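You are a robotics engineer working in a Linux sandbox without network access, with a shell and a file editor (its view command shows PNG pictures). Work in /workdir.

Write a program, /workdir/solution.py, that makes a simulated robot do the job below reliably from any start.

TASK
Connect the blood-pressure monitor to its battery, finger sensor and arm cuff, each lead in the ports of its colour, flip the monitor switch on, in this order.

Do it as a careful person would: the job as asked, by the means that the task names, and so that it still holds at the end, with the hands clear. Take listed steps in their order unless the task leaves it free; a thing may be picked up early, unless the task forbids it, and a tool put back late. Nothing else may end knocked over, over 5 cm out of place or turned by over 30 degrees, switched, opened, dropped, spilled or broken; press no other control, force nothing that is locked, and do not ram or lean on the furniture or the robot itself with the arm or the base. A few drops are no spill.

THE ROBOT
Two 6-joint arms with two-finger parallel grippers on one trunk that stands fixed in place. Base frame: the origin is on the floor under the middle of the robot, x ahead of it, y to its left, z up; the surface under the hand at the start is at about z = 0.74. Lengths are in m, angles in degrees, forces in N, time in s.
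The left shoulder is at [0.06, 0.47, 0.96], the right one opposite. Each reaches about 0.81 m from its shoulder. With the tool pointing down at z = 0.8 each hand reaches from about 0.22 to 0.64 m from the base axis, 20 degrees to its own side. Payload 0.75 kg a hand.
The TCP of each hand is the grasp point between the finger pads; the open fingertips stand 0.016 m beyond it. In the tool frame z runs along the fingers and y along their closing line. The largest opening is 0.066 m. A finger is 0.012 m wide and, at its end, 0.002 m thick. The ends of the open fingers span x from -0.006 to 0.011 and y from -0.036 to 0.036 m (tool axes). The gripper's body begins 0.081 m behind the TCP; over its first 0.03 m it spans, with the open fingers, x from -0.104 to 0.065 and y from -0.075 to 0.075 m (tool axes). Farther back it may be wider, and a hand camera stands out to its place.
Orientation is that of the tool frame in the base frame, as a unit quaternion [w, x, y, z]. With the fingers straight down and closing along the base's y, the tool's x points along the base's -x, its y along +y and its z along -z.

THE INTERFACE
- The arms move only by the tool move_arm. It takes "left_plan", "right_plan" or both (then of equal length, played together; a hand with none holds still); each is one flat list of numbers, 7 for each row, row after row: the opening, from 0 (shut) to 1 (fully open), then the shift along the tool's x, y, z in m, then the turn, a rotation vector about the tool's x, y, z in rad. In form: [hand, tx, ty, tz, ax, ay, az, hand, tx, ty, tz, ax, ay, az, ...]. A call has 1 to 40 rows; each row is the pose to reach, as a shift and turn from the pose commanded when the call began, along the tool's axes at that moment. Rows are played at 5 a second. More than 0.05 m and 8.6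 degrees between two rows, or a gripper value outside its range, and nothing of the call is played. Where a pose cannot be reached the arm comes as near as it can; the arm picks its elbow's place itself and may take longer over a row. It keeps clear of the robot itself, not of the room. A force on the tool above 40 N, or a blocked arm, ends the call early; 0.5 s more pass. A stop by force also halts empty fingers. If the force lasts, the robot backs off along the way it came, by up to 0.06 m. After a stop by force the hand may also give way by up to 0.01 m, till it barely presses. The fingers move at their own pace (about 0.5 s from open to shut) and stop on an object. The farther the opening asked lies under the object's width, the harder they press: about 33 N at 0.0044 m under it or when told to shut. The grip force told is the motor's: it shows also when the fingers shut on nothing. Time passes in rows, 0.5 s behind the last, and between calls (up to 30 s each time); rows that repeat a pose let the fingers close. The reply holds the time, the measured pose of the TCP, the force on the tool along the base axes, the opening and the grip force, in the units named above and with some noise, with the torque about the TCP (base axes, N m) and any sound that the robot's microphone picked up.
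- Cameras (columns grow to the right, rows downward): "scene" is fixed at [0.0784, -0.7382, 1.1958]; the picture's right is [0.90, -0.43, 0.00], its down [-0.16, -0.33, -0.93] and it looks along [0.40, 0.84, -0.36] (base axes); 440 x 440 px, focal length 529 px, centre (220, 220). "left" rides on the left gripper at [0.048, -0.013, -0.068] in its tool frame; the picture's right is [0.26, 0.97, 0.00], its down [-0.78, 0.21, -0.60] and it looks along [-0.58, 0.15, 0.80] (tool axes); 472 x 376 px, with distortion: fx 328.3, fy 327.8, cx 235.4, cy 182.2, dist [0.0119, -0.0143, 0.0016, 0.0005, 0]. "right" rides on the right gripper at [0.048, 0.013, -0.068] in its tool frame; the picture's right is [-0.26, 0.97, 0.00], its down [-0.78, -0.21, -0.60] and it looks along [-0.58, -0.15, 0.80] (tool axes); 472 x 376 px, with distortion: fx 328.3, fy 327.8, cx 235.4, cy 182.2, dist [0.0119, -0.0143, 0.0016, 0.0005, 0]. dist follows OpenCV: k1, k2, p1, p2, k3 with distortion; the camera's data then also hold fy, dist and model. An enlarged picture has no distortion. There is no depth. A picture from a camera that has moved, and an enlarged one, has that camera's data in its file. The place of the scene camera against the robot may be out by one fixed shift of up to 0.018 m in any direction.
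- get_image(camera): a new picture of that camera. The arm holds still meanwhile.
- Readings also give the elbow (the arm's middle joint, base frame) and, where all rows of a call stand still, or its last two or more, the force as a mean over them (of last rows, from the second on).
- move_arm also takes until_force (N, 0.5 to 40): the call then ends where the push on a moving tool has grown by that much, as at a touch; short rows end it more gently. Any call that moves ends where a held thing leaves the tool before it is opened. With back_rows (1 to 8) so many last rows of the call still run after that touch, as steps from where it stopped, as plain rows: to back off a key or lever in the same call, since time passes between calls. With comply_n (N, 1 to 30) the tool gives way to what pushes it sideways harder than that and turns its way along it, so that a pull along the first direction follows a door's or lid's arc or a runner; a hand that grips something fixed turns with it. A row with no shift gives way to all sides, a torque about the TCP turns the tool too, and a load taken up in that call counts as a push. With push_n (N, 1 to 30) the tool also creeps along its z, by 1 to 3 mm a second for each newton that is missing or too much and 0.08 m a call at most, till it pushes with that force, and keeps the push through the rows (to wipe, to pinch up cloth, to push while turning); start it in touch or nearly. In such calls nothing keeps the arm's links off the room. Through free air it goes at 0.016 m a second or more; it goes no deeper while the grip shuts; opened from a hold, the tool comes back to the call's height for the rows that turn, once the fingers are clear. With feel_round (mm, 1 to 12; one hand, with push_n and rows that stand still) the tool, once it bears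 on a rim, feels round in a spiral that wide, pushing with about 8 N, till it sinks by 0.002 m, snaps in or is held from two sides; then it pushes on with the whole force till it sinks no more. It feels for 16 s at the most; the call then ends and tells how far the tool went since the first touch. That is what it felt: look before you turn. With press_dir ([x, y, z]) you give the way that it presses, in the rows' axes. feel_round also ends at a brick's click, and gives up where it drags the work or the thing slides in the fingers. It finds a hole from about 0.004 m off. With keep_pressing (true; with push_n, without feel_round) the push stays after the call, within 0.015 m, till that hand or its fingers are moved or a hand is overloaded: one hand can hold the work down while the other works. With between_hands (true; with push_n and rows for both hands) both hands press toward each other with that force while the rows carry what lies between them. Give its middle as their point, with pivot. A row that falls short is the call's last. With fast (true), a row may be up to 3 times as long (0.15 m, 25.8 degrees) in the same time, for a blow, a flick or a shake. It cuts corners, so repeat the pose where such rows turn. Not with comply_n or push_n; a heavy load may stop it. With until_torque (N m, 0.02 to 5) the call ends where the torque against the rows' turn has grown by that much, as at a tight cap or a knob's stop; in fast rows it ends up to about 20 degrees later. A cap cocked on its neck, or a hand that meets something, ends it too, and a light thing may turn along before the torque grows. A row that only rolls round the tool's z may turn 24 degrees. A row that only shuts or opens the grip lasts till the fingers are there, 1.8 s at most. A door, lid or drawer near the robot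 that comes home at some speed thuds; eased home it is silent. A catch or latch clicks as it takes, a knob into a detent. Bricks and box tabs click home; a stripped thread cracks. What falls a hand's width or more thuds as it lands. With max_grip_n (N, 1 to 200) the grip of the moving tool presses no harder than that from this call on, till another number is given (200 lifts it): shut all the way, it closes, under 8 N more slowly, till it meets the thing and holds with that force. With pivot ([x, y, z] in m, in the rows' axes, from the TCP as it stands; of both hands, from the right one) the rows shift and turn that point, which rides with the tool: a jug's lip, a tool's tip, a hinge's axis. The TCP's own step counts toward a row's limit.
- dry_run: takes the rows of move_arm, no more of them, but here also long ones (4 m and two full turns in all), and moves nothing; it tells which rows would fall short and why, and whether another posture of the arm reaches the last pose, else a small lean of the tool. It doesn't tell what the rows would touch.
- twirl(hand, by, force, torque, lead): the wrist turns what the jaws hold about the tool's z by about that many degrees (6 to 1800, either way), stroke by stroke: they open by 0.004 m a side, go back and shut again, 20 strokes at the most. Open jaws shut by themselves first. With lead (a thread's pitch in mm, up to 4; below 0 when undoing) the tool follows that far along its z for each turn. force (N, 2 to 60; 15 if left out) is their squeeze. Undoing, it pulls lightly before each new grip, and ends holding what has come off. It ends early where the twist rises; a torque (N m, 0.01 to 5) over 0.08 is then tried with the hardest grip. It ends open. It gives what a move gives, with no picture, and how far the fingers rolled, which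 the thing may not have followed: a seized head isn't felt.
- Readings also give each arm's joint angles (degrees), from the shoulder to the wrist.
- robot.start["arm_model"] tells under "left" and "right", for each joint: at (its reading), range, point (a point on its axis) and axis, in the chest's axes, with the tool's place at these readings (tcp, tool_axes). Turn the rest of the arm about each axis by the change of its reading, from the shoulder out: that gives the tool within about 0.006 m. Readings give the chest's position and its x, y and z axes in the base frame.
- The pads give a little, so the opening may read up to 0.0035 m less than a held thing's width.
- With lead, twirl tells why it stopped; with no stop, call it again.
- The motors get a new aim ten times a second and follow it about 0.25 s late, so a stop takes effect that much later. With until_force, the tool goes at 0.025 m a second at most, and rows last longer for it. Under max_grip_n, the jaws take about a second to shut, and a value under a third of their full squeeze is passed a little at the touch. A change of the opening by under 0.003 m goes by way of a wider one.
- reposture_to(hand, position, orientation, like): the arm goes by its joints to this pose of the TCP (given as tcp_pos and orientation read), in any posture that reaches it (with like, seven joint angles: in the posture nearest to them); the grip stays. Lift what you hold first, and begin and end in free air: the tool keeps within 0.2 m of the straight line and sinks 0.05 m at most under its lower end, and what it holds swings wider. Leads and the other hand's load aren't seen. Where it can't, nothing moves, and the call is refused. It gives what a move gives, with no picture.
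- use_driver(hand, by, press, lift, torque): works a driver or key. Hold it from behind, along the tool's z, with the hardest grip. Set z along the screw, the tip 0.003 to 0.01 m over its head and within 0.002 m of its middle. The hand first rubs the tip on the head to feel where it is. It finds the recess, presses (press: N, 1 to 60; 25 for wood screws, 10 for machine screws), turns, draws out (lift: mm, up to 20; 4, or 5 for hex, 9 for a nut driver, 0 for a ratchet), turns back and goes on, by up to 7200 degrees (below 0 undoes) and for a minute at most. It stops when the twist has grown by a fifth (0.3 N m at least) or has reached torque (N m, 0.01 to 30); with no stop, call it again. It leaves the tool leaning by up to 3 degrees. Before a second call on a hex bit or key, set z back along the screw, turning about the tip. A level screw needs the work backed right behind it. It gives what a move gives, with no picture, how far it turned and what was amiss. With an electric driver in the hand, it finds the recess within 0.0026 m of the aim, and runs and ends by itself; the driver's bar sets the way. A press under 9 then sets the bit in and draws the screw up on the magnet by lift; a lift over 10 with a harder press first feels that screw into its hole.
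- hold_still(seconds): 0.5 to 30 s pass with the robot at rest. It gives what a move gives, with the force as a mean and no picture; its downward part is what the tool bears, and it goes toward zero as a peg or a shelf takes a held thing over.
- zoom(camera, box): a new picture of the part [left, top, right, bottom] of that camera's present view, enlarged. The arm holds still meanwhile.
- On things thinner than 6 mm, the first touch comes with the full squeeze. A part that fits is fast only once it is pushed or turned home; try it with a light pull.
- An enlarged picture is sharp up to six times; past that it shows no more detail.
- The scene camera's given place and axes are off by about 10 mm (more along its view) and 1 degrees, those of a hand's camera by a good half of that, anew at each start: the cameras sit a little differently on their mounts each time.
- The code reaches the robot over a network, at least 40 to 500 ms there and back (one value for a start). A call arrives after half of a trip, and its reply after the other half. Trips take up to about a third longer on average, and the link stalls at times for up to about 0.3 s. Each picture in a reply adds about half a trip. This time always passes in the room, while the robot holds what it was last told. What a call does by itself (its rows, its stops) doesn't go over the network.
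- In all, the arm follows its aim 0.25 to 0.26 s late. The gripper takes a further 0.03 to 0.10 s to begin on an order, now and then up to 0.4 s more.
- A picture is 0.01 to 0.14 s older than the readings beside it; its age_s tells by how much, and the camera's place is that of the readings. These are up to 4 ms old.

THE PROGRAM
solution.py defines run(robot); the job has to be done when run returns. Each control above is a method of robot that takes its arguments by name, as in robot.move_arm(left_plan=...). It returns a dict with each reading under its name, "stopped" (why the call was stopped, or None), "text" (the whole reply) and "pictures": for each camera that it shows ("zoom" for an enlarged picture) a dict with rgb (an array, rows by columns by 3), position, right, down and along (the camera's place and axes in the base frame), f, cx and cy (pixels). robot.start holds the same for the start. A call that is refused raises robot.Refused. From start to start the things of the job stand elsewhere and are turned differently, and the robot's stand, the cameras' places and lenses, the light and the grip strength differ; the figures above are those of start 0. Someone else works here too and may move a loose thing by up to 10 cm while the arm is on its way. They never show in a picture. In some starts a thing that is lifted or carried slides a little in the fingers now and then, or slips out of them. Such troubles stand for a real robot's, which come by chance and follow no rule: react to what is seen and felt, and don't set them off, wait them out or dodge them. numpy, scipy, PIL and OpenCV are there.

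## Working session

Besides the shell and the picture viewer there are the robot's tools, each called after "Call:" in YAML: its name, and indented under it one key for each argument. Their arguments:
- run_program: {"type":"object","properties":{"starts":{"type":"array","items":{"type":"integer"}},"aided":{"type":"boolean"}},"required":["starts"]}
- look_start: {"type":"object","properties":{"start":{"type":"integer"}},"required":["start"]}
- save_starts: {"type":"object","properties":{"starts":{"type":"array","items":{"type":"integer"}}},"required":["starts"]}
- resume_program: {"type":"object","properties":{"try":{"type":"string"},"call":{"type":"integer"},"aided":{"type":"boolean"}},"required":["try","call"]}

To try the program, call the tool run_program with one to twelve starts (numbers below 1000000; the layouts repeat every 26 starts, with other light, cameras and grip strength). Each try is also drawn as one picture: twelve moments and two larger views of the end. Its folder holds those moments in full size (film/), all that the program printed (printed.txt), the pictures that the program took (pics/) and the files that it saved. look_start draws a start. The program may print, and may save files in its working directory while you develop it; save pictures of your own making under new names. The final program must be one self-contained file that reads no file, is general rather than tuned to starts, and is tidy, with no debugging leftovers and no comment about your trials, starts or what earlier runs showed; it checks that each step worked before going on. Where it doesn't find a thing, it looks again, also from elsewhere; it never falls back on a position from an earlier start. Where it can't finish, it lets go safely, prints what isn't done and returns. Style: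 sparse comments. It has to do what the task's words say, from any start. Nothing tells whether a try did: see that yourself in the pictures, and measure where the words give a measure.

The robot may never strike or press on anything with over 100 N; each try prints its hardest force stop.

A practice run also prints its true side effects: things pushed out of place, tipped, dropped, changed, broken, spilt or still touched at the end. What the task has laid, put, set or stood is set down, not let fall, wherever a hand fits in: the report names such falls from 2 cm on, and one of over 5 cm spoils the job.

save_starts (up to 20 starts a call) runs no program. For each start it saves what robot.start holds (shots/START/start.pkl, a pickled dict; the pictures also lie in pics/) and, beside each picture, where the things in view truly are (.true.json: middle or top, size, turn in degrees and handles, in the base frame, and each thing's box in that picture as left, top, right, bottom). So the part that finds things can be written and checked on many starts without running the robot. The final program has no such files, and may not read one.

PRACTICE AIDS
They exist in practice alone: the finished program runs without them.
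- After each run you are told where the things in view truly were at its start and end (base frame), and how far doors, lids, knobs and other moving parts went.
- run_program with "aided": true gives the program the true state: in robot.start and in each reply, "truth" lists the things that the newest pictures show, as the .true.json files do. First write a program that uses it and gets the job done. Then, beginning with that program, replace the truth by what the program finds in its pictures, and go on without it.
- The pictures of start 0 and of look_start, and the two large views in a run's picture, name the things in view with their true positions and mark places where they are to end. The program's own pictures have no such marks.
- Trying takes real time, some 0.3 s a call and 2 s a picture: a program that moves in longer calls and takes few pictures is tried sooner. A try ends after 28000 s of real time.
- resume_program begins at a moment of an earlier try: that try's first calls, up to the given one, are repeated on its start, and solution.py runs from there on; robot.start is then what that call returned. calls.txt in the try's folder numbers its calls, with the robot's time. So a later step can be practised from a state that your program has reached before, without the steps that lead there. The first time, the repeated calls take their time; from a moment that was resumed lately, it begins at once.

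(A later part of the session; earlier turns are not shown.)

View /workdir/dev/m.png

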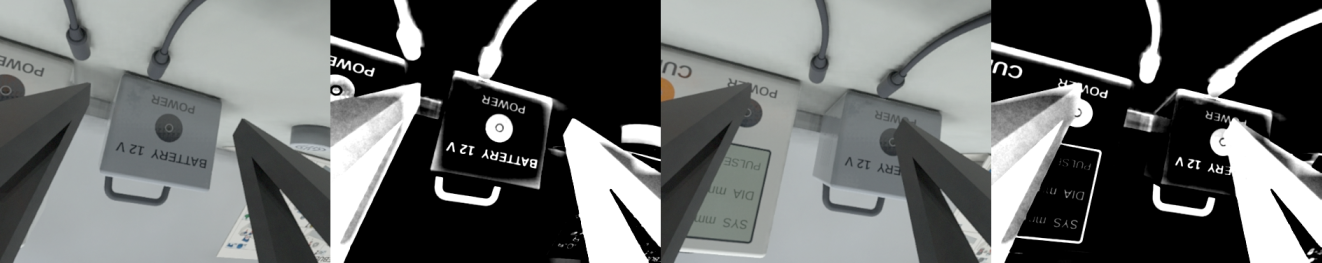

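```bash
cd /workdir/dev; wc -l *.py | tail -40; cat mk.sh; cat main.py
```

```text
    13 mont.py
    73 newfit.py
    11 o1.py
    28 o2.py
     4 o3.py
     7 o4.py
    50 off.py
     8 p1.py
    14 pp.py
    15 q1.py
     7 q2.py
    19 r1.py
    34 r2.py
    14 r3.py
     9 r4.py
    12 r5.py
    63 rec.py
    10 replay.py
    15 s1.py
    37 s2.py
    15 sl.py
     4 sn.py
    16 summ.py
    30 t1.py
    50 t2.py
    60 t3.py
    60 t4.py
    46 t5.py
     5 t6.py
    17 top.py
     8 tp.py
    10 tr.py
    10 tx.py
    26 util.py
     3 v1.py
     8 v2.py
     6 v3.py
     8 v4.py
    22 x1.py
  6397 total
cd /workdir; cat dev/lib_motion.py dev/lib_vision.py dev/lib_hand.py "$@" > solution.py; python3 -m py_compile solution.py


TILT = np.radians(45)
LEADS = {"black": "battery", "blue": "finger sensor", "orange": "arm cuff"}
LOOKOUTS = (0.26, 0.08, -0.08, -0.26)
PORT_HEIGHT = TABLE + 0.045
EASY = 0.85
SWINGS = (0, 0.12, 0.24, 0.35)


class PortLost(Failed):
    pass


class BadGrip(Failed):
    pass


def facing(axis, tilt=TILT, roll=0.0):
    """Tool axes for a plug that points along the axis."""
    return rot(axis * roll) @ rot(UP * yaw_of(axis)) @ rot([0, -np.arcsin(axis[2]), 0]) @ attitude(0, tilt)


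def level(axis):
    return heading(yaw_of(axis))


def grasp_point(colour, centre, axis):
    return centre - 0.0045 * axis + (0.0185 - PLUGS[colour][0]) * across(axis)[1]


def ease_at(hand, centre, axis, roll=0.0):
    return hand.ease(centre - 0.0045 * axis + 0.011 * UP, facing(axis, roll=roll))


def grip_ease(hand, centre, axis):
    """The ease of gripping a lying plug, which turns into the fingers if they come at it somewhat askew."""
    return max(ease_at(hand, centre, heading(yaw_of(axis) - swing * hand.sign)) - 0.4 * swing for swing in (0, SWINGS[-1]))


def easy_heading(hand, centre, axis, swings, back=0.0):
    """The axis, swung away from the hand's own side as far as the arm's reach calls for."""
    ways = [heading(yaw_of(axis) - swing * hand.sign) for swing in swings]
    return next((way for way in ways if ease_at(hand, centre - back * way, way) > EASY + 0.15), ways[-1])


class Port:
    def __init__(self, colour, centre):
        self.colour, self.centre, self.axis = colour, centre, heading(0)
        self.taken = self.light = False
        self.sightings, self.seen_at, self.drift = [], 0.0, np.zeros(3)

    def course(self):
        """The way in as the joints read it, which differs by some degrees from the axis that the camera sees."""
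        return self.axis + self.drift

    def roll(self, hand):
        """Rolling the hand about the plug, toward its shoulder, spares a stretched arm."""
        return -0.26 * hand.sign * (ease_at(hand, self.centre - 0.012 * self.axis, self.axis) < 1.15)

    def ease(self, hand):
        return ease_at(hand, self.centre - 0.012 * self.axis, self.axis, self.roll(hand))

    def measure(self, hand, taken):
        """Close looks with the open hand, till the whole ring shows straight ahead."""
        centre, axis, asides = self.centre, level(self.axis), [0.045, -0.045]
        for back in (0.105, 0.085, 0.085, 0.085, 0.085):
            hand.move(centre - back * axis + 0.06 * UP, facing(axis))
            found = [f for f in find_rings(hand.look(), self.colour, centre, axis, 0.07)
                     if all(abs(f[1][1] - p.centre[1]) > 0.05 for p in taken)]
            if not found and not asides:
                break
            if not found:
                centre = self.centre + asides.pop() * across(axis)[0]
                continue
            _, guess, inward = max(found, key=lambda f: f[0] - 3 * np.linalg.norm(f[1] - centre))
            place, inward, share = refind_ring(hand.look_at(guess, 0.06), self.colour, guess, level(inward), 0.003,
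                                               spans=(0.004, 0.003, 0.002, 0.001))
            note('port', place * 1e3, inward * 57.3, round(share, 2))  #D
            if share < 0.6 or inward[0] < 0.75 or abs(inward[2]) > 0.17:
                centre = np.array([centre[0], guess[1], centre[2]])
            elif share > 0.8 and np.linalg.norm(place - centre) < 0.03 and inward @ axis > np.cos(0.15):
                self.centre, self.axis = place, inward
                return
            else:
                centre, axis = place, level(inward)
        raise PortLost("port not seen")

    def track(self, view, tip, reach, depth_slack=0.00002):
        """Find the ring anew, and learn how it seems to drift as a pin's tip comes nearer."""
        guess = self.centre + self.drift * ((tip - self.centre) @ self.axis - self.seen_at)
        centre, _, share = refind_ring(view, self.colour, guess, self.axis, reach, spans=(0.002, 0.001, 0.001),
                                       turn_slack=0.002, depth_slack=depth_slack)
        note('track', (centre - self.centre) * 1e3, round(share, 2), self.drift * 57.3)  #D
        if share < 0.14 or abs((centre - guess) @ self.axis) > 0.015:
            return False
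        self.centre, self.seen_at = centre, (tip - centre) @ self.axis
        self.sightings.append((tip @ self.axis, centre))
        if len(self.sightings) > 2:
            slope = np.polyfit(*zip(*self.sightings), 1)[0]
            self.drift = np.clip(slope - (slope @ self.axis) * self.axis, -0.16, 0.16)
        return True


def held_axis(tilt):
    """In the tool frame, the axis of a level plug held with the tool at this tilt."""
    return np.array([-np.cos(tilt), 0.0, np.sin(tilt)])


class Plug:
    """A plug in a hand; its middle and tilt are in the tool frame."""

    def __init__(self, hand, colour, centre, axis, clarity):
        self.hand, self.colour, self.clarity = hand, colour, clarity
        self.radius, _, self.pin = PLUGS[colour]
        self.centre, axis = hand.R.T @ (centre - hand.p) * [1, 0, 1], hand.R.T @ axis
        self.tilt = self.aimed_tilt = np.arctan2(axis[2], -axis[0])
        self.trail = [(hand.p, hand.R)]

    def tip(self):
        return self.centre + (HALF_BODY + self.pin) * held_axis(self.tilt)

    def point(self):
        return self.hand.p + self.hand.R @ self.tip()

    def held(self):
        return self.hand.gap > 2 * self.radius - 0.004

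    def look(self):
        """A picture past the plug, from which its place in the fingers is also taken anew."""
        hand, upright = self.hand, attitude(0, TILT)
        if not self.held() or hand.gap > 2 * self.radius + 0.0005:
            raise BadGrip("plug not gripped cleanly")
        view = hand.look_at(hand.p + hand.R @ self.centre + 0.003 * UP, 0.06)
        p, R, _ = view.hand
        local = view.moved(upright @ R.T, -upright @ R.T @ p)
        centre, axis, clarity = fit_close(local, self.colour, upright @ self.centre, upright @ held_axis(self.tilt),
                                          (0.0005, 0.007, 0.008, 0.35, 0.01))
        points, _, out = plug_edges(local, self.colour, centre, axis)
        hidden = sample(other_colours(view, self.colour), local.pixels(points - 0.0015 * out)).mean()
        note('held', centre * 1e3, round(45 - np.degrees(np.arcsin(axis[2])), 1), int(clarity * 100), round(hidden, 2), round(hand.gap * 1e3, 1))  #D
        if hidden > 0.1 or clarity < 0.48 * self.clarity:
            raise BadGrip("plug not clear in the fingers")
        if abs(axis[2]) > 0.2 or not -0.0155 < centre[2] < -0.007 or abs(centre[0] - 0.003) > 0.008:
            raise Failed("plug slid in the fingers")
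        centre, sight = upright.T @ centre, unit(self.centre - hand.mount.p)
        self.centre = centre - np.clip(0.6 * (centre - self.centre) @ sight, -0.001, 0.001) * sight
        self.tilt = TILT - np.arcsin(axis[2])
        body = [circle(centre + k * HALF_BODY * held_axis(self.tilt), held_axis(self.tilt), self.radius)[0] for k in (-1, 1)]
        view.load = p + np.vstack(body) @ R.T
        return view

    def askew(self):
        return abs(self.tilt - self.aimed_tilt) > 0.045

    def offset(self, port):
        """How deep the pin's tip is in the port, and how far it is off its axis."""
        off = self.point() - port.centre
        depth = off @ port.axis
        return depth, off - depth * port.axis - (depth - port.seen_at) * port.drift

    def watch(self, port, *reach):
        view = self.look()
        return port.track(view, self.point(), *reach)

    def carry(self, p, R=None):
        self.hand.move(p, R, step=0.015)
        self.trail.append((self.hand.p, self.hand.R))

    def line_up(self, port):
        """Stand off the port with the wrist already set for the entry; gives each joint's way in."""
        hand, R, self.aimed_tilt = self.hand, facing(port.axis, self.tilt, port.roll(self.hand)), self.tilt
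        path = hand.line(port.centre + 0.003 * port.axis - R @ self.tip(), R, 0.02)
        if path is None:
            raise OutOfReach("port out of reach")
        q = path[-1]
        way = np.sign(np.linalg.solve(hand.kin.forward(q)[2], np.r_[port.axis, 0, 0, 0]))
        for _ in range(4):
            p, R, J = hand.kin.forward(q)
            q[:3] += np.linalg.solve(J[:3, :3], port.centre - 0.05 * port.axis - p - R @ self.tip())
        hand.move(*hand.kin.forward(q)[:2], step=0.01)
        return way

    def approach(self, port, way):
        port.sightings, port.seen_at = [], self.offset(port)[0]
        if not self.watch(port, 0.016, 0.003):
            raise PortLost("port lost from sight")
        for back, reach in ((0.034, 0.01), (0.02, 0.005)):
            if self.askew():
                return False
            self.hand.engage(self.tip(), port.centre - back * port.axis, port.axis, way)
            seen = self.watch(port, reach, 0.002 if back > 0.03 else 0.00002)
            note('aim', round(self.offset(port)[0] * 1e3, 1), self.offset(port)[1] * 1e3)  #D
        if not seen:
            raise PortLost("port lost from sight")
        return True

    def feed(self, port, way):
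        """Steer the pin into the hole in small steps, till it is in or bears on something."""
        hand, looks, behind = self.hand, [-0.0015, -0.0045, -0.01], 0.0
        for _ in range(32):
            if looks and self.offset(port)[0] > looks[-1]:
                looks.pop()
                self.watch(port, 0.003)
            depth, aside = self.offset(port)
            note('  feed', round(depth * 1e3, 1), aside * 1e3, round(behind * 1e3, 1), hand.force)  #D
            if self.askew() or depth > -0.003 and np.linalg.norm(aside) > 0.003:
                return False
            if depth > 0.004 or behind > 0.002:
                return depth > -0.004
            step = np.clip(-0.2 * depth, 0.0008, 0.003)
            hand.creep(self.tip(), step * port.course() - 0.6 * aside, port.axis, way)
            behind = max(0.85 * behind + min(step + depth - self.offset(port)[0], 0.001), 0)
        return False

    def feel(self, port):
        """Feel round for a hole that the pin has just missed."""
        hand, depth = self.hand, self.offset(port)[0]
        hand.play([hand.qc] * 3, push_n=6, feel_round=3, press_dir=held_axis(self.tilt).tolist())
        note('  FEEL', round(self.offset(port)[0] * 1e3, 1), self.offset(port)[1] * 1e3, hand.heard)  #D
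        return self.offset(port)[0] > depth + 0.0015

    def press(self, port, way, force, most, until, down=0.0):
        """Press along the pin's axis, harder wherever it stalls, up to a depth or till it snaps home."""
        hand, R, base = self.hand, self.hand.R, self.hand.p
        depth, step = self.offset(port)[0], 0.001
        for _ in range(30):
            if "snap" in hand.heard or force > most or depth > until:
                break
            hand.lean(base + ((hand.p - base) @ port.axis + step) * port.course(), R, way, force * port.course() - down * UP)
            gain, depth = self.offset(port)[0] - depth, self.offset(port)[0]
            note('  push', round(force), round(depth * 1e3, 1), self.offset(port)[1] * 1e3, hand.force, hand.heard)  #D
            force += np.clip(3 - 1700 * gain, 0, 2.5)
            step = np.clip(gain + 0.0005, 0.001, 0.0015 if port.light else 0.003)

    def straighten(self, port):
        """Turn the plug about its pin till its nose dips a little: one that rides up in the fingers jams."""
        hand, (side, top) = self.hand, across(port.axis)
        for _ in range(3):
            self.look()
            axis = hand.R @ held_axis(self.tilt)
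            error = np.arcsin(axis @ top) + (0.035 if port.light else 0.01)
            note('  straighten', round(np.degrees(error), 1))  #D
            if abs(error) < 0.018:
                break
            turn, pivot = rot(side * error), self.point() - 0.003 * axis
            hand.move(pivot + turn @ (hand.p - pivot), turn @ hand.R, step=0.004, touching=True)

    def enter(self, port, way):
        self.press(port, way, 2, 7.5, until=0.006)
        return self.offset(port)[0] > (0.0045 if port.light else 0.0035)

    def seat(self, port, way):
        hand, slid = self.hand, 0.0
        for stroke in range(3):
            if (stroke or port.light) and "snap" not in hand.heard:
                self.straighten(port)
            # Bearing down on the pin keeps a light device from sliding away.
            self.press(port, way, 5, 16.5 + 2.5 * stroke, self.pin + 0.005, down=4.0 * port.light)
            hand.relax()
            if "snap" not in hand.heard and slid < 0.02:
                slid += self.gauge(port)
                port.light |= slid > 0.004
            if "snap" in hand.heard or slid > 0.02:
                break
        return "snap" in hand.heard

    def gauge(self, port):
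        """Follow a port that has given way under the push; gives how far it went."""
        view = self.look()
        depth, clarity = ring_behind(view, self.colour, self.point(), self.hand.R @ held_axis(self.tilt), self.pin + 0.004)
        slid = max(self.offset(port)[0] - depth - 0.001, 0.0) if clarity > 0.5 else 0.0
        note('  SLID', round(depth * 1e3, 1), round(clarity, 2), round(slid * 1e3, 1))  #D
        port.centre = port.centre + slid * port.course()
        return slid

    def insert(self, port):
        hand = self.hand
        for attempt in range(4):
            way = self.line_up(port)
            hand.heard = ""
            try:
                port.taken = (self.approach(port, way) and self.feed(port, way)
                              and (self.enter(port, way) or attempt > 0 and self.feel(port) and self.enter(port, way))
                              and self.seat(port, way))
            finally:
                if not port.taken:
                    note('MISS', self.colour)  #D
                    hand.move(hand.p - max(self.offset(port)[0] + 0.03, 0.005) * port.course(), step=0.004, touching=True)
            if port.taken:
                return
        raise Failed("plug would not go home")

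    def put_back(self):
        if self.held():
            for p, R in self.trail[:0:-1]:
                self.hand.move(p, R, step=0.015, touching=True)
            self.set_down(*self.trail[0])

    def set_down(self, p, R):
< truncated lines 343-474 >
...n self.ports[colour] if p.taken]

    def monitor_ports(self):
        """The ports of the three colours that stand closest together."""
        if not all(self.ports.values()):
            raise PortLost("port not found")
        return min(itertools.product(*self.ports.values()), key=lambda t: np.ptp([p.centre[1] for p in t]))

    def lying(self, view, colour):
        found = find_plugs(view, colour)[:max(2 - len(self.taken(colour)), 1)]
        return sorted(((view.on_level(view.pixels(c), TABLE + 0.007)[0], level(a), view) for _, c, a in found), key=lambda f: -f[0][1])

    def loose_plugs(self, colour):
        """The lead's loose plugs from left to right: middle, axis and the view that shows each."""
        best, places = [], [self.near[colour] + d for d in (0, 0.05, -0.05)] + list(LOOKOUTS)
        for y in np.clip(places, -0.3, 0.3):
            found = self.lying(self.lookout(y), colour)
            note('loose', colour, round(y, 2), *[((c * 1e3).astype(int).tolist(), int(np.degrees(yaw_of(a)))) for c, a, _ in found])  #D
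            if len(found) == len(best) == 1 and np.linalg.norm(found[0][0] - best[0][0]) > 0.1:
                found = sorted(found + best, key=lambda f: -f[0][1])
            best = max(best, found, key=len)
            if len(best) + len(self.taken(colour)) >= 2:
                break
        if not best:
            raise Failed("plug not found")
        self.near[colour] = np.mean([f[0][1] for f in best])
        return best

    def free_spots(self, colour, plug, aim, wanted):
        """Places near the aim at which the wanted hand can grip a plug, the best first, with the heading its lead gives it there."""
        centre, axis, view = plug
        others = [c for _, c, _ in find_plugs(view, colour) if np.linalg.norm((c - centre)[:2]) > 0.03]
        crowded, spots = clutter(view, colour), []
        for dx, dy in itertools.product((-0.03, -0.015, 0, 0.015), np.arange(-0.04, 0.041, 0.01)):
            spot = np.array([aim[0] + dx, aim[1] + dy, centre[2]])
            way = level(spot - centre + 0.17 * axis)
            cost = 0.3 * abs(dx) + abs(dy) + 0.15 * max(1.1 - grip_ease(wanted, spot, way), 0)
            cost += 2 * sum(max(0.05 - abs((spot - c) @ across(way)[0]), 0) for c in others if abs(c[0] - spot[0]) < 0.07)
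            cost += 0.5 * sample(crowded, view.pixels(footprint(spot, way, 0.03, 0.03, 0.026))).mean()
            spots.append((cost, spot, way))
        return [spot[1:] for spot in sorted(spots, key=lambda s: s[0])]

    def move_plug(self, colour, lying, side, aim, wanted, lift=0.025):
        """Lay a plug near the aim, where the wanted hand can get at it; gives where that is."""
        centre, axis, _ = lying
        goal = np.r_[aim[:2], centre[2]]
        hand = max(self.hands, key=lambda h: min(grip_ease(h, centre, axis), ease_at(h, goal, heading(-0.5 * h.sign)) + 0.1))
        self.take(hand)
        plug = pick(hand, colour, centre, axis, side)
        try:
            # The work posture reads places differently from the lookout, so only the shift is carried over.
            start, drift = hand.p, hand.p + hand.R @ plug.centre - centre
            options = ((spot, heading(yaw_of(way) / 2 - swing * hand.sign))
                       for spot, way in self.free_spots(colour, lying, goal, wanted) for swing in (0, 0.2, 0.4, 0.6))
            spot, way = next(((s, a) for s, a in options if ease_at(hand, s + drift, a) > EASY + 0.1),
                             ((centre + goal) / 2, level(hand.R[:, 2])))
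            note('move', hand.side, spot * 1e3, round(np.degrees(yaw_of(way))), drift * 1e3)  #D
            R = facing(way, plug.tilt)
            plug.carry(start + lift * UP)
            plug.carry(start + spot - centre + lift * UP, R)
            plug.set_down(start + spot - centre, R)
        except Failed:
            plug.put_back()
            raise
        finally:
            let_go(hand)
        return spot

    def berth(self, view, side, axis):
        """Where the cuff lead's left (1) or right (-1) plug is safe from the other leads: between their loops, or inside the blue one."""
        power, pulse, cuff = self.monitor_ports()
        port = cuff if side > 0 else pulse
        rings = [c for _, c, _ in find_rings(view, port.colour, port.centre, heading(0), 0.07) if abs(c[1] - port.centre[1]) < 0.065]
        x, y, _ = min(rings, key=lambda c: abs(c[1] - port.centre[1]), default=port.centre)
        return np.array([np.clip(x - 0.12, 0.38, 0.44), y - 0.06 * power.axis[1] - (0.052 + 0.02 * axis[1]) * (side < 0)])

    def stow(self, early):
        """Lay the cuff lead's plugs where the other leads will not hang over them; early on, only if they bar the battery lead."""
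        plugs = self.loose_plugs("orange")
        at, aims = {1: plugs[0][0], -1: plugs[-1][0]}, {side: self.berth(plugs[0][2], side, plugs[0][1]) for side in (1, -1)}
        note('stow', aims[1] * 1e3, aims[-1] * 1e3)  #D
        if len(plugs) < 2 or early and at[1][1] < aims[1][1] + 0.02:
            return
        for side in (-1, 1) if at[-1][1] > aims[-1][1] else (1, -1):
            for _ in range(3):
                view, wanted = self.lookout((at[side][1] + aims[side][1]) / 2), self.hands[side < 0]
                plugs = self.lying(view, "orange")[::side]
                if not plugs or len(plugs) < 2 and abs(plugs[0][0][1] - at[side][1]) > abs(plugs[0][0][1] - at[-side][1]):
                    continue
                at[side], axis, _ = plugs[0]
                aim = self.berth(view, side, axis) - [0.04 * early, 0]
                note('loose', side, aim * 1e3, *[((c * 1e3).astype(int).tolist(), int(np.degrees(yaw_of(a)))) for c, a, _ in plugs])  #D
                if np.all(np.abs(at[side][:2] - aim) < [0.055, 0.02]) and grip_ease(wanted, at[side], axis) > EASY + 0.1:
                    break
                try:
                    at[side] = self.move_plug("orange", plugs[0], side, aim, wanted)
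                except Failed as error:
                    note('FAILED stow', error)  #D
                    continue
        self.near["orange"] = (at[1][1] + at[-1][1]) / 2

    def next_end(self, colour):
        """The plug to take next, which of two it is, and its port."""
        ports, plugs = [p for p in self.ports[colour] if not p.taken], self.loose_plugs(colour)
        if len(plugs) == 1:
            return plugs[0], 0, min(ports, key=lambda p: np.linalg.norm(p.centre - plugs[0][0]))
        # First the end that need not pass the other plug, else the one with the shorter way.
        k = min((0, 1), key=lambda k: np.linalg.norm(ports[k].centre - plugs[k][0])
                + ((ports[k].centre[1] - plugs[1 - k][0][1]) * (1 - 2 * k) < 0))
        return plugs[k], 1 - 2 * k, ports[k]

    def bring(self, plug, port):
        """Carry a plug before its port: along a lane in front of the devices, or high over the sensor's lead."""
        hand, start = plug.hand, plug.hand.p
        front = min(p.centre[0] for ports in self.ports.values() for p in ports)
        hurdle = min((p.centre for p in self.taken("blue")), key=lambda c: c[1], default=None)
        if plug.colour == "orange" and port.centre[1] < hurdle[1] < start[1] + 0.04:
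            lane, height = min(start[0], hurdle[0] - 0.085), start[2] + 0.09
            plug.carry(start + 0.006 * UP)
            plug.carry([lane, start[1], start[2] + 0.012], facing(heading(-0.1), plug.tilt))
            for y in (start[1], hurdle[1] - 0.06):
                plug.carry([lane, y, height])
                plug.look()
            plug.carry([lane, port.centre[1], height - 0.02], facing(level(port.axis), plug.tilt))
            # The lead has been drawn along by now, so a plug that has to be laid down stays on this side.
            below = port.centre - 0.1 * level(port.axis) - (PORT_HEIGHT - TABLE - plug.radius) * UP
            plug.trail = [(below - hand.R @ plug.centre, hand.R)]
            return
        plug.carry(start + 0.033 * UP)
        plug.look()
        if abs(start[1] - port.centre[1]) > 0.07:
            lane, height = min(start[0], front - 0.115), hand.p[2] + 0.028 * (plug.colour == "orange")
            plug.carry([lane, start[1], height])
            plug.carry([lane, port.centre[1], height], facing(level(port.axis)))

    def connect_end(self, colour, trouble, may_free):
        lying, side, port = self.next_end(colour)
        centre, axis, view = lying
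        least = EASY + 0.25 * isinstance(trouble, OutOfReach)
        hand = max(self.hands, key=lambda h: min(port.ease(h), grip_ease(h, centre, axis)) + 0.01 * port.ease(h))
        if port.ease(hand) < EASY - 0.2 or grip_ease(hand, centre, axis) < least:
            hand = max(self.hands, key=port.ease)
            if grip_ease(hand, centre, axis) < least:
                self.move_plug(colour, lying, side, (0.39, 0.07 * hand.sign), hand)
                return
        out = way_out(view, colour, centre, axis, 0.015 if isinstance(trouble, BadGrip) else 0.05)
        if may_free and out is not None:
            note('CROSSED', out * 10)  #D
            aim = centre + 0.03 * out
            aim[0] = min(aim[0], max(centre[0] - 0.03, 0.42))
            self.move_plug(colour, lying, side, aim, hand, lift=0.004)
            return
        port.light = colour == "blue" and port not in self.monitor_ports()
        self.take(hand)
        port.measure(hand, self.taken(colour))
        plug = pick(hand, colour, centre, axis, side)
        try:
            self.bring(plug, port)
            plug.insert(port)
        except Failed:
            plug.put_back()
            raise
        finally:
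            let_go(hand)
        if side:
            self.near[colour] = 2 * self.near[colour] - centre[1]

    def connect(self, colour):
        trouble = None
        for attempt in range(12):
            if len(self.taken(colour)) == 2:
                return
            note('==', colour)  #D
            try:
                if isinstance(trouble, PortLost) or len(self.ports[colour]) < 2:
                    self.survey([colour])
                if len(self.ports[colour]) == 2:
                    self.connect_end(colour, trouble, may_free=attempt % 3 < 2)
                trouble = None
            except Failed as error:
                note('FAILED', colour, error)  #D
                trouble = error
        if len(self.taken(colour)) < 2:
            raise Failed(f"the {colour} lead would not go in")

    def mend(self):
        """Put back any plug that was heard to come out."""
        if not any(hand.popped for hand in self.hands):
            return
        for hand in self.hands:
            hand.popped = False
        views = [self.lookout(y) for y in LOOKOUTS]
        for colour in LEADS:
            plugs = [f for view in views for f in self.lying(view, colour)]
            if plugs and len(self.taken(colour)) == 2:
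                note('FAILED popped', colour)  #D
                min(self.ports[colour], key=lambda p: np.linalg.norm(p.centre - plugs[0][0])).taken = False
                self.near[colour] = plugs[0][0][1]
                self.connect(colour)

    def find_switch(self):
        ports = self.monitor_ports()
        axis = level(sum(p.axis for p in ports))
        guess = np.mean([p.centre for p in ports], axis=0) + 0.04 * axis + 0.13 * UP
        self.clear_hands()
        hand = self.hands[int(guess[1] < 0.14)]
        for aside in (-0.06, 0.0, -0.12, 0.06):
            target = guess + aside * across(axis)[0]
            way = level(target - hand.kin.points[0])
            hand.move(target - 0.12 * way + 0.10 * UP, attitude(yaw_of(way), 0.55))
            view = hand.look()
            if found := find_rocker(view, guess[2], yaw_of(axis)):
                return hand, view.on_level(view.pixels(found[0]), (guess[2] + found[0][2]) / 2)[0], found[1]
        raise Failed("switch not found")

    def flip_switch(self):
        hand, top, R = self.find_switch()
        way = level(top - hand.kin.points[0])
        pose, finger = attitude(yaw_of(way), TILT), np.array([0.0087, 0, 0.0154])

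        def observe():
            found = find_rocker(hand.look_at(top, 0.075), top[2], yaw_of(R[:, 0]))
            if not found and (rough := find_rocker(hand.look(), top[2], yaw_of(R[:, 0]))):
                found = find_rocker(hand.look_at(rough[0], 0.075), rough[0][2], yaw_of(R[:, 0]))
            note('rocker', found and (found[0] * 1e3, found[1][2] * 57.3, found[2]))  #D
            return found if found and found[2] else None

        def stand_over():
            for back, up in ((0.045, 0.04), (0.07, 0.05), (0.035, 0.025)):
                hand.move(top - back * way + up * UP, pose, 0.01)
                if found := observe():
                    return found
            raise Failed("switch not clear")

        top, R, mark = stand_over()
        if R[2, 1] * mark < 0:
            return True
        hand.grip(0)
        try:
            hand.move(top + np.sign(mark) * 0.011 * R[:, 1] + 0.016 * UP - 0.015 * way - pose @ finger, pose, 0.008)
            top, R, _ = observe() or (top, R, mark)
            spot = top + np.sign(mark) * 0.011 * R[:, 1] - pose @ finger
            hand.move(spot + 0.016 * UP, pose, 0.005)
            hand.settle(spot + 0.016 * UP)
            path = hand.line(spot - 0.018 * UP, pose, 0.003)
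            if path is None:
                raise OutOfReach("switch out of reach")
            lead, hand.heard = hand.lead(np.clip((path[-1] - path[0]) / 0.01, -1, 1)), ""
            for part in np.split(path, range(7, len(path), 2)):
                hand.play(part + lead)
                note('  press', (hand.p - spot) * 1e3, hand.force, hand.heard)  #D
                if "click" in hand.heard or hand.force[2] > 22:
                    break
        finally:
            hand.move(hand.p + 0.03 * UP, pose, 0.012, touching=True)
            hand.grip(MAX_GAP)
        top, R, mark = stand_over()
        return R[2, 1] * mark < 0

    def switch_on(self):
        for _ in range(4):
            try:
                if self.flip_switch():
                    return
            except Failed as error:
                note('FAILED switch', error)  #D
                continue
        raise Failed("the switch is not seen to be on")


def run(robot):
    job = Job(robot)
    left = [f"{colour} lead to the {device}" for colour, device in LEADS.items()] + ["monitor switch"]
    try:
        job.prepare()
        for colour in LEADS:
            if colour != "orange":
                with suppress(Failed):
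                    job.stow(early=colour == "black")
            job.connect(colour)
            job.mend()
            left.pop(0)
        job.switch_on()
        left.pop(0)
        note('taken ALL')  #D
    except (Failed, robot.Refused) as error:
        print(f"Not done: {', '.join(left)} ({error})")
    for hand in job.hands:
        with suppress(Failed, robot.Refused):
            hand.rise()
```

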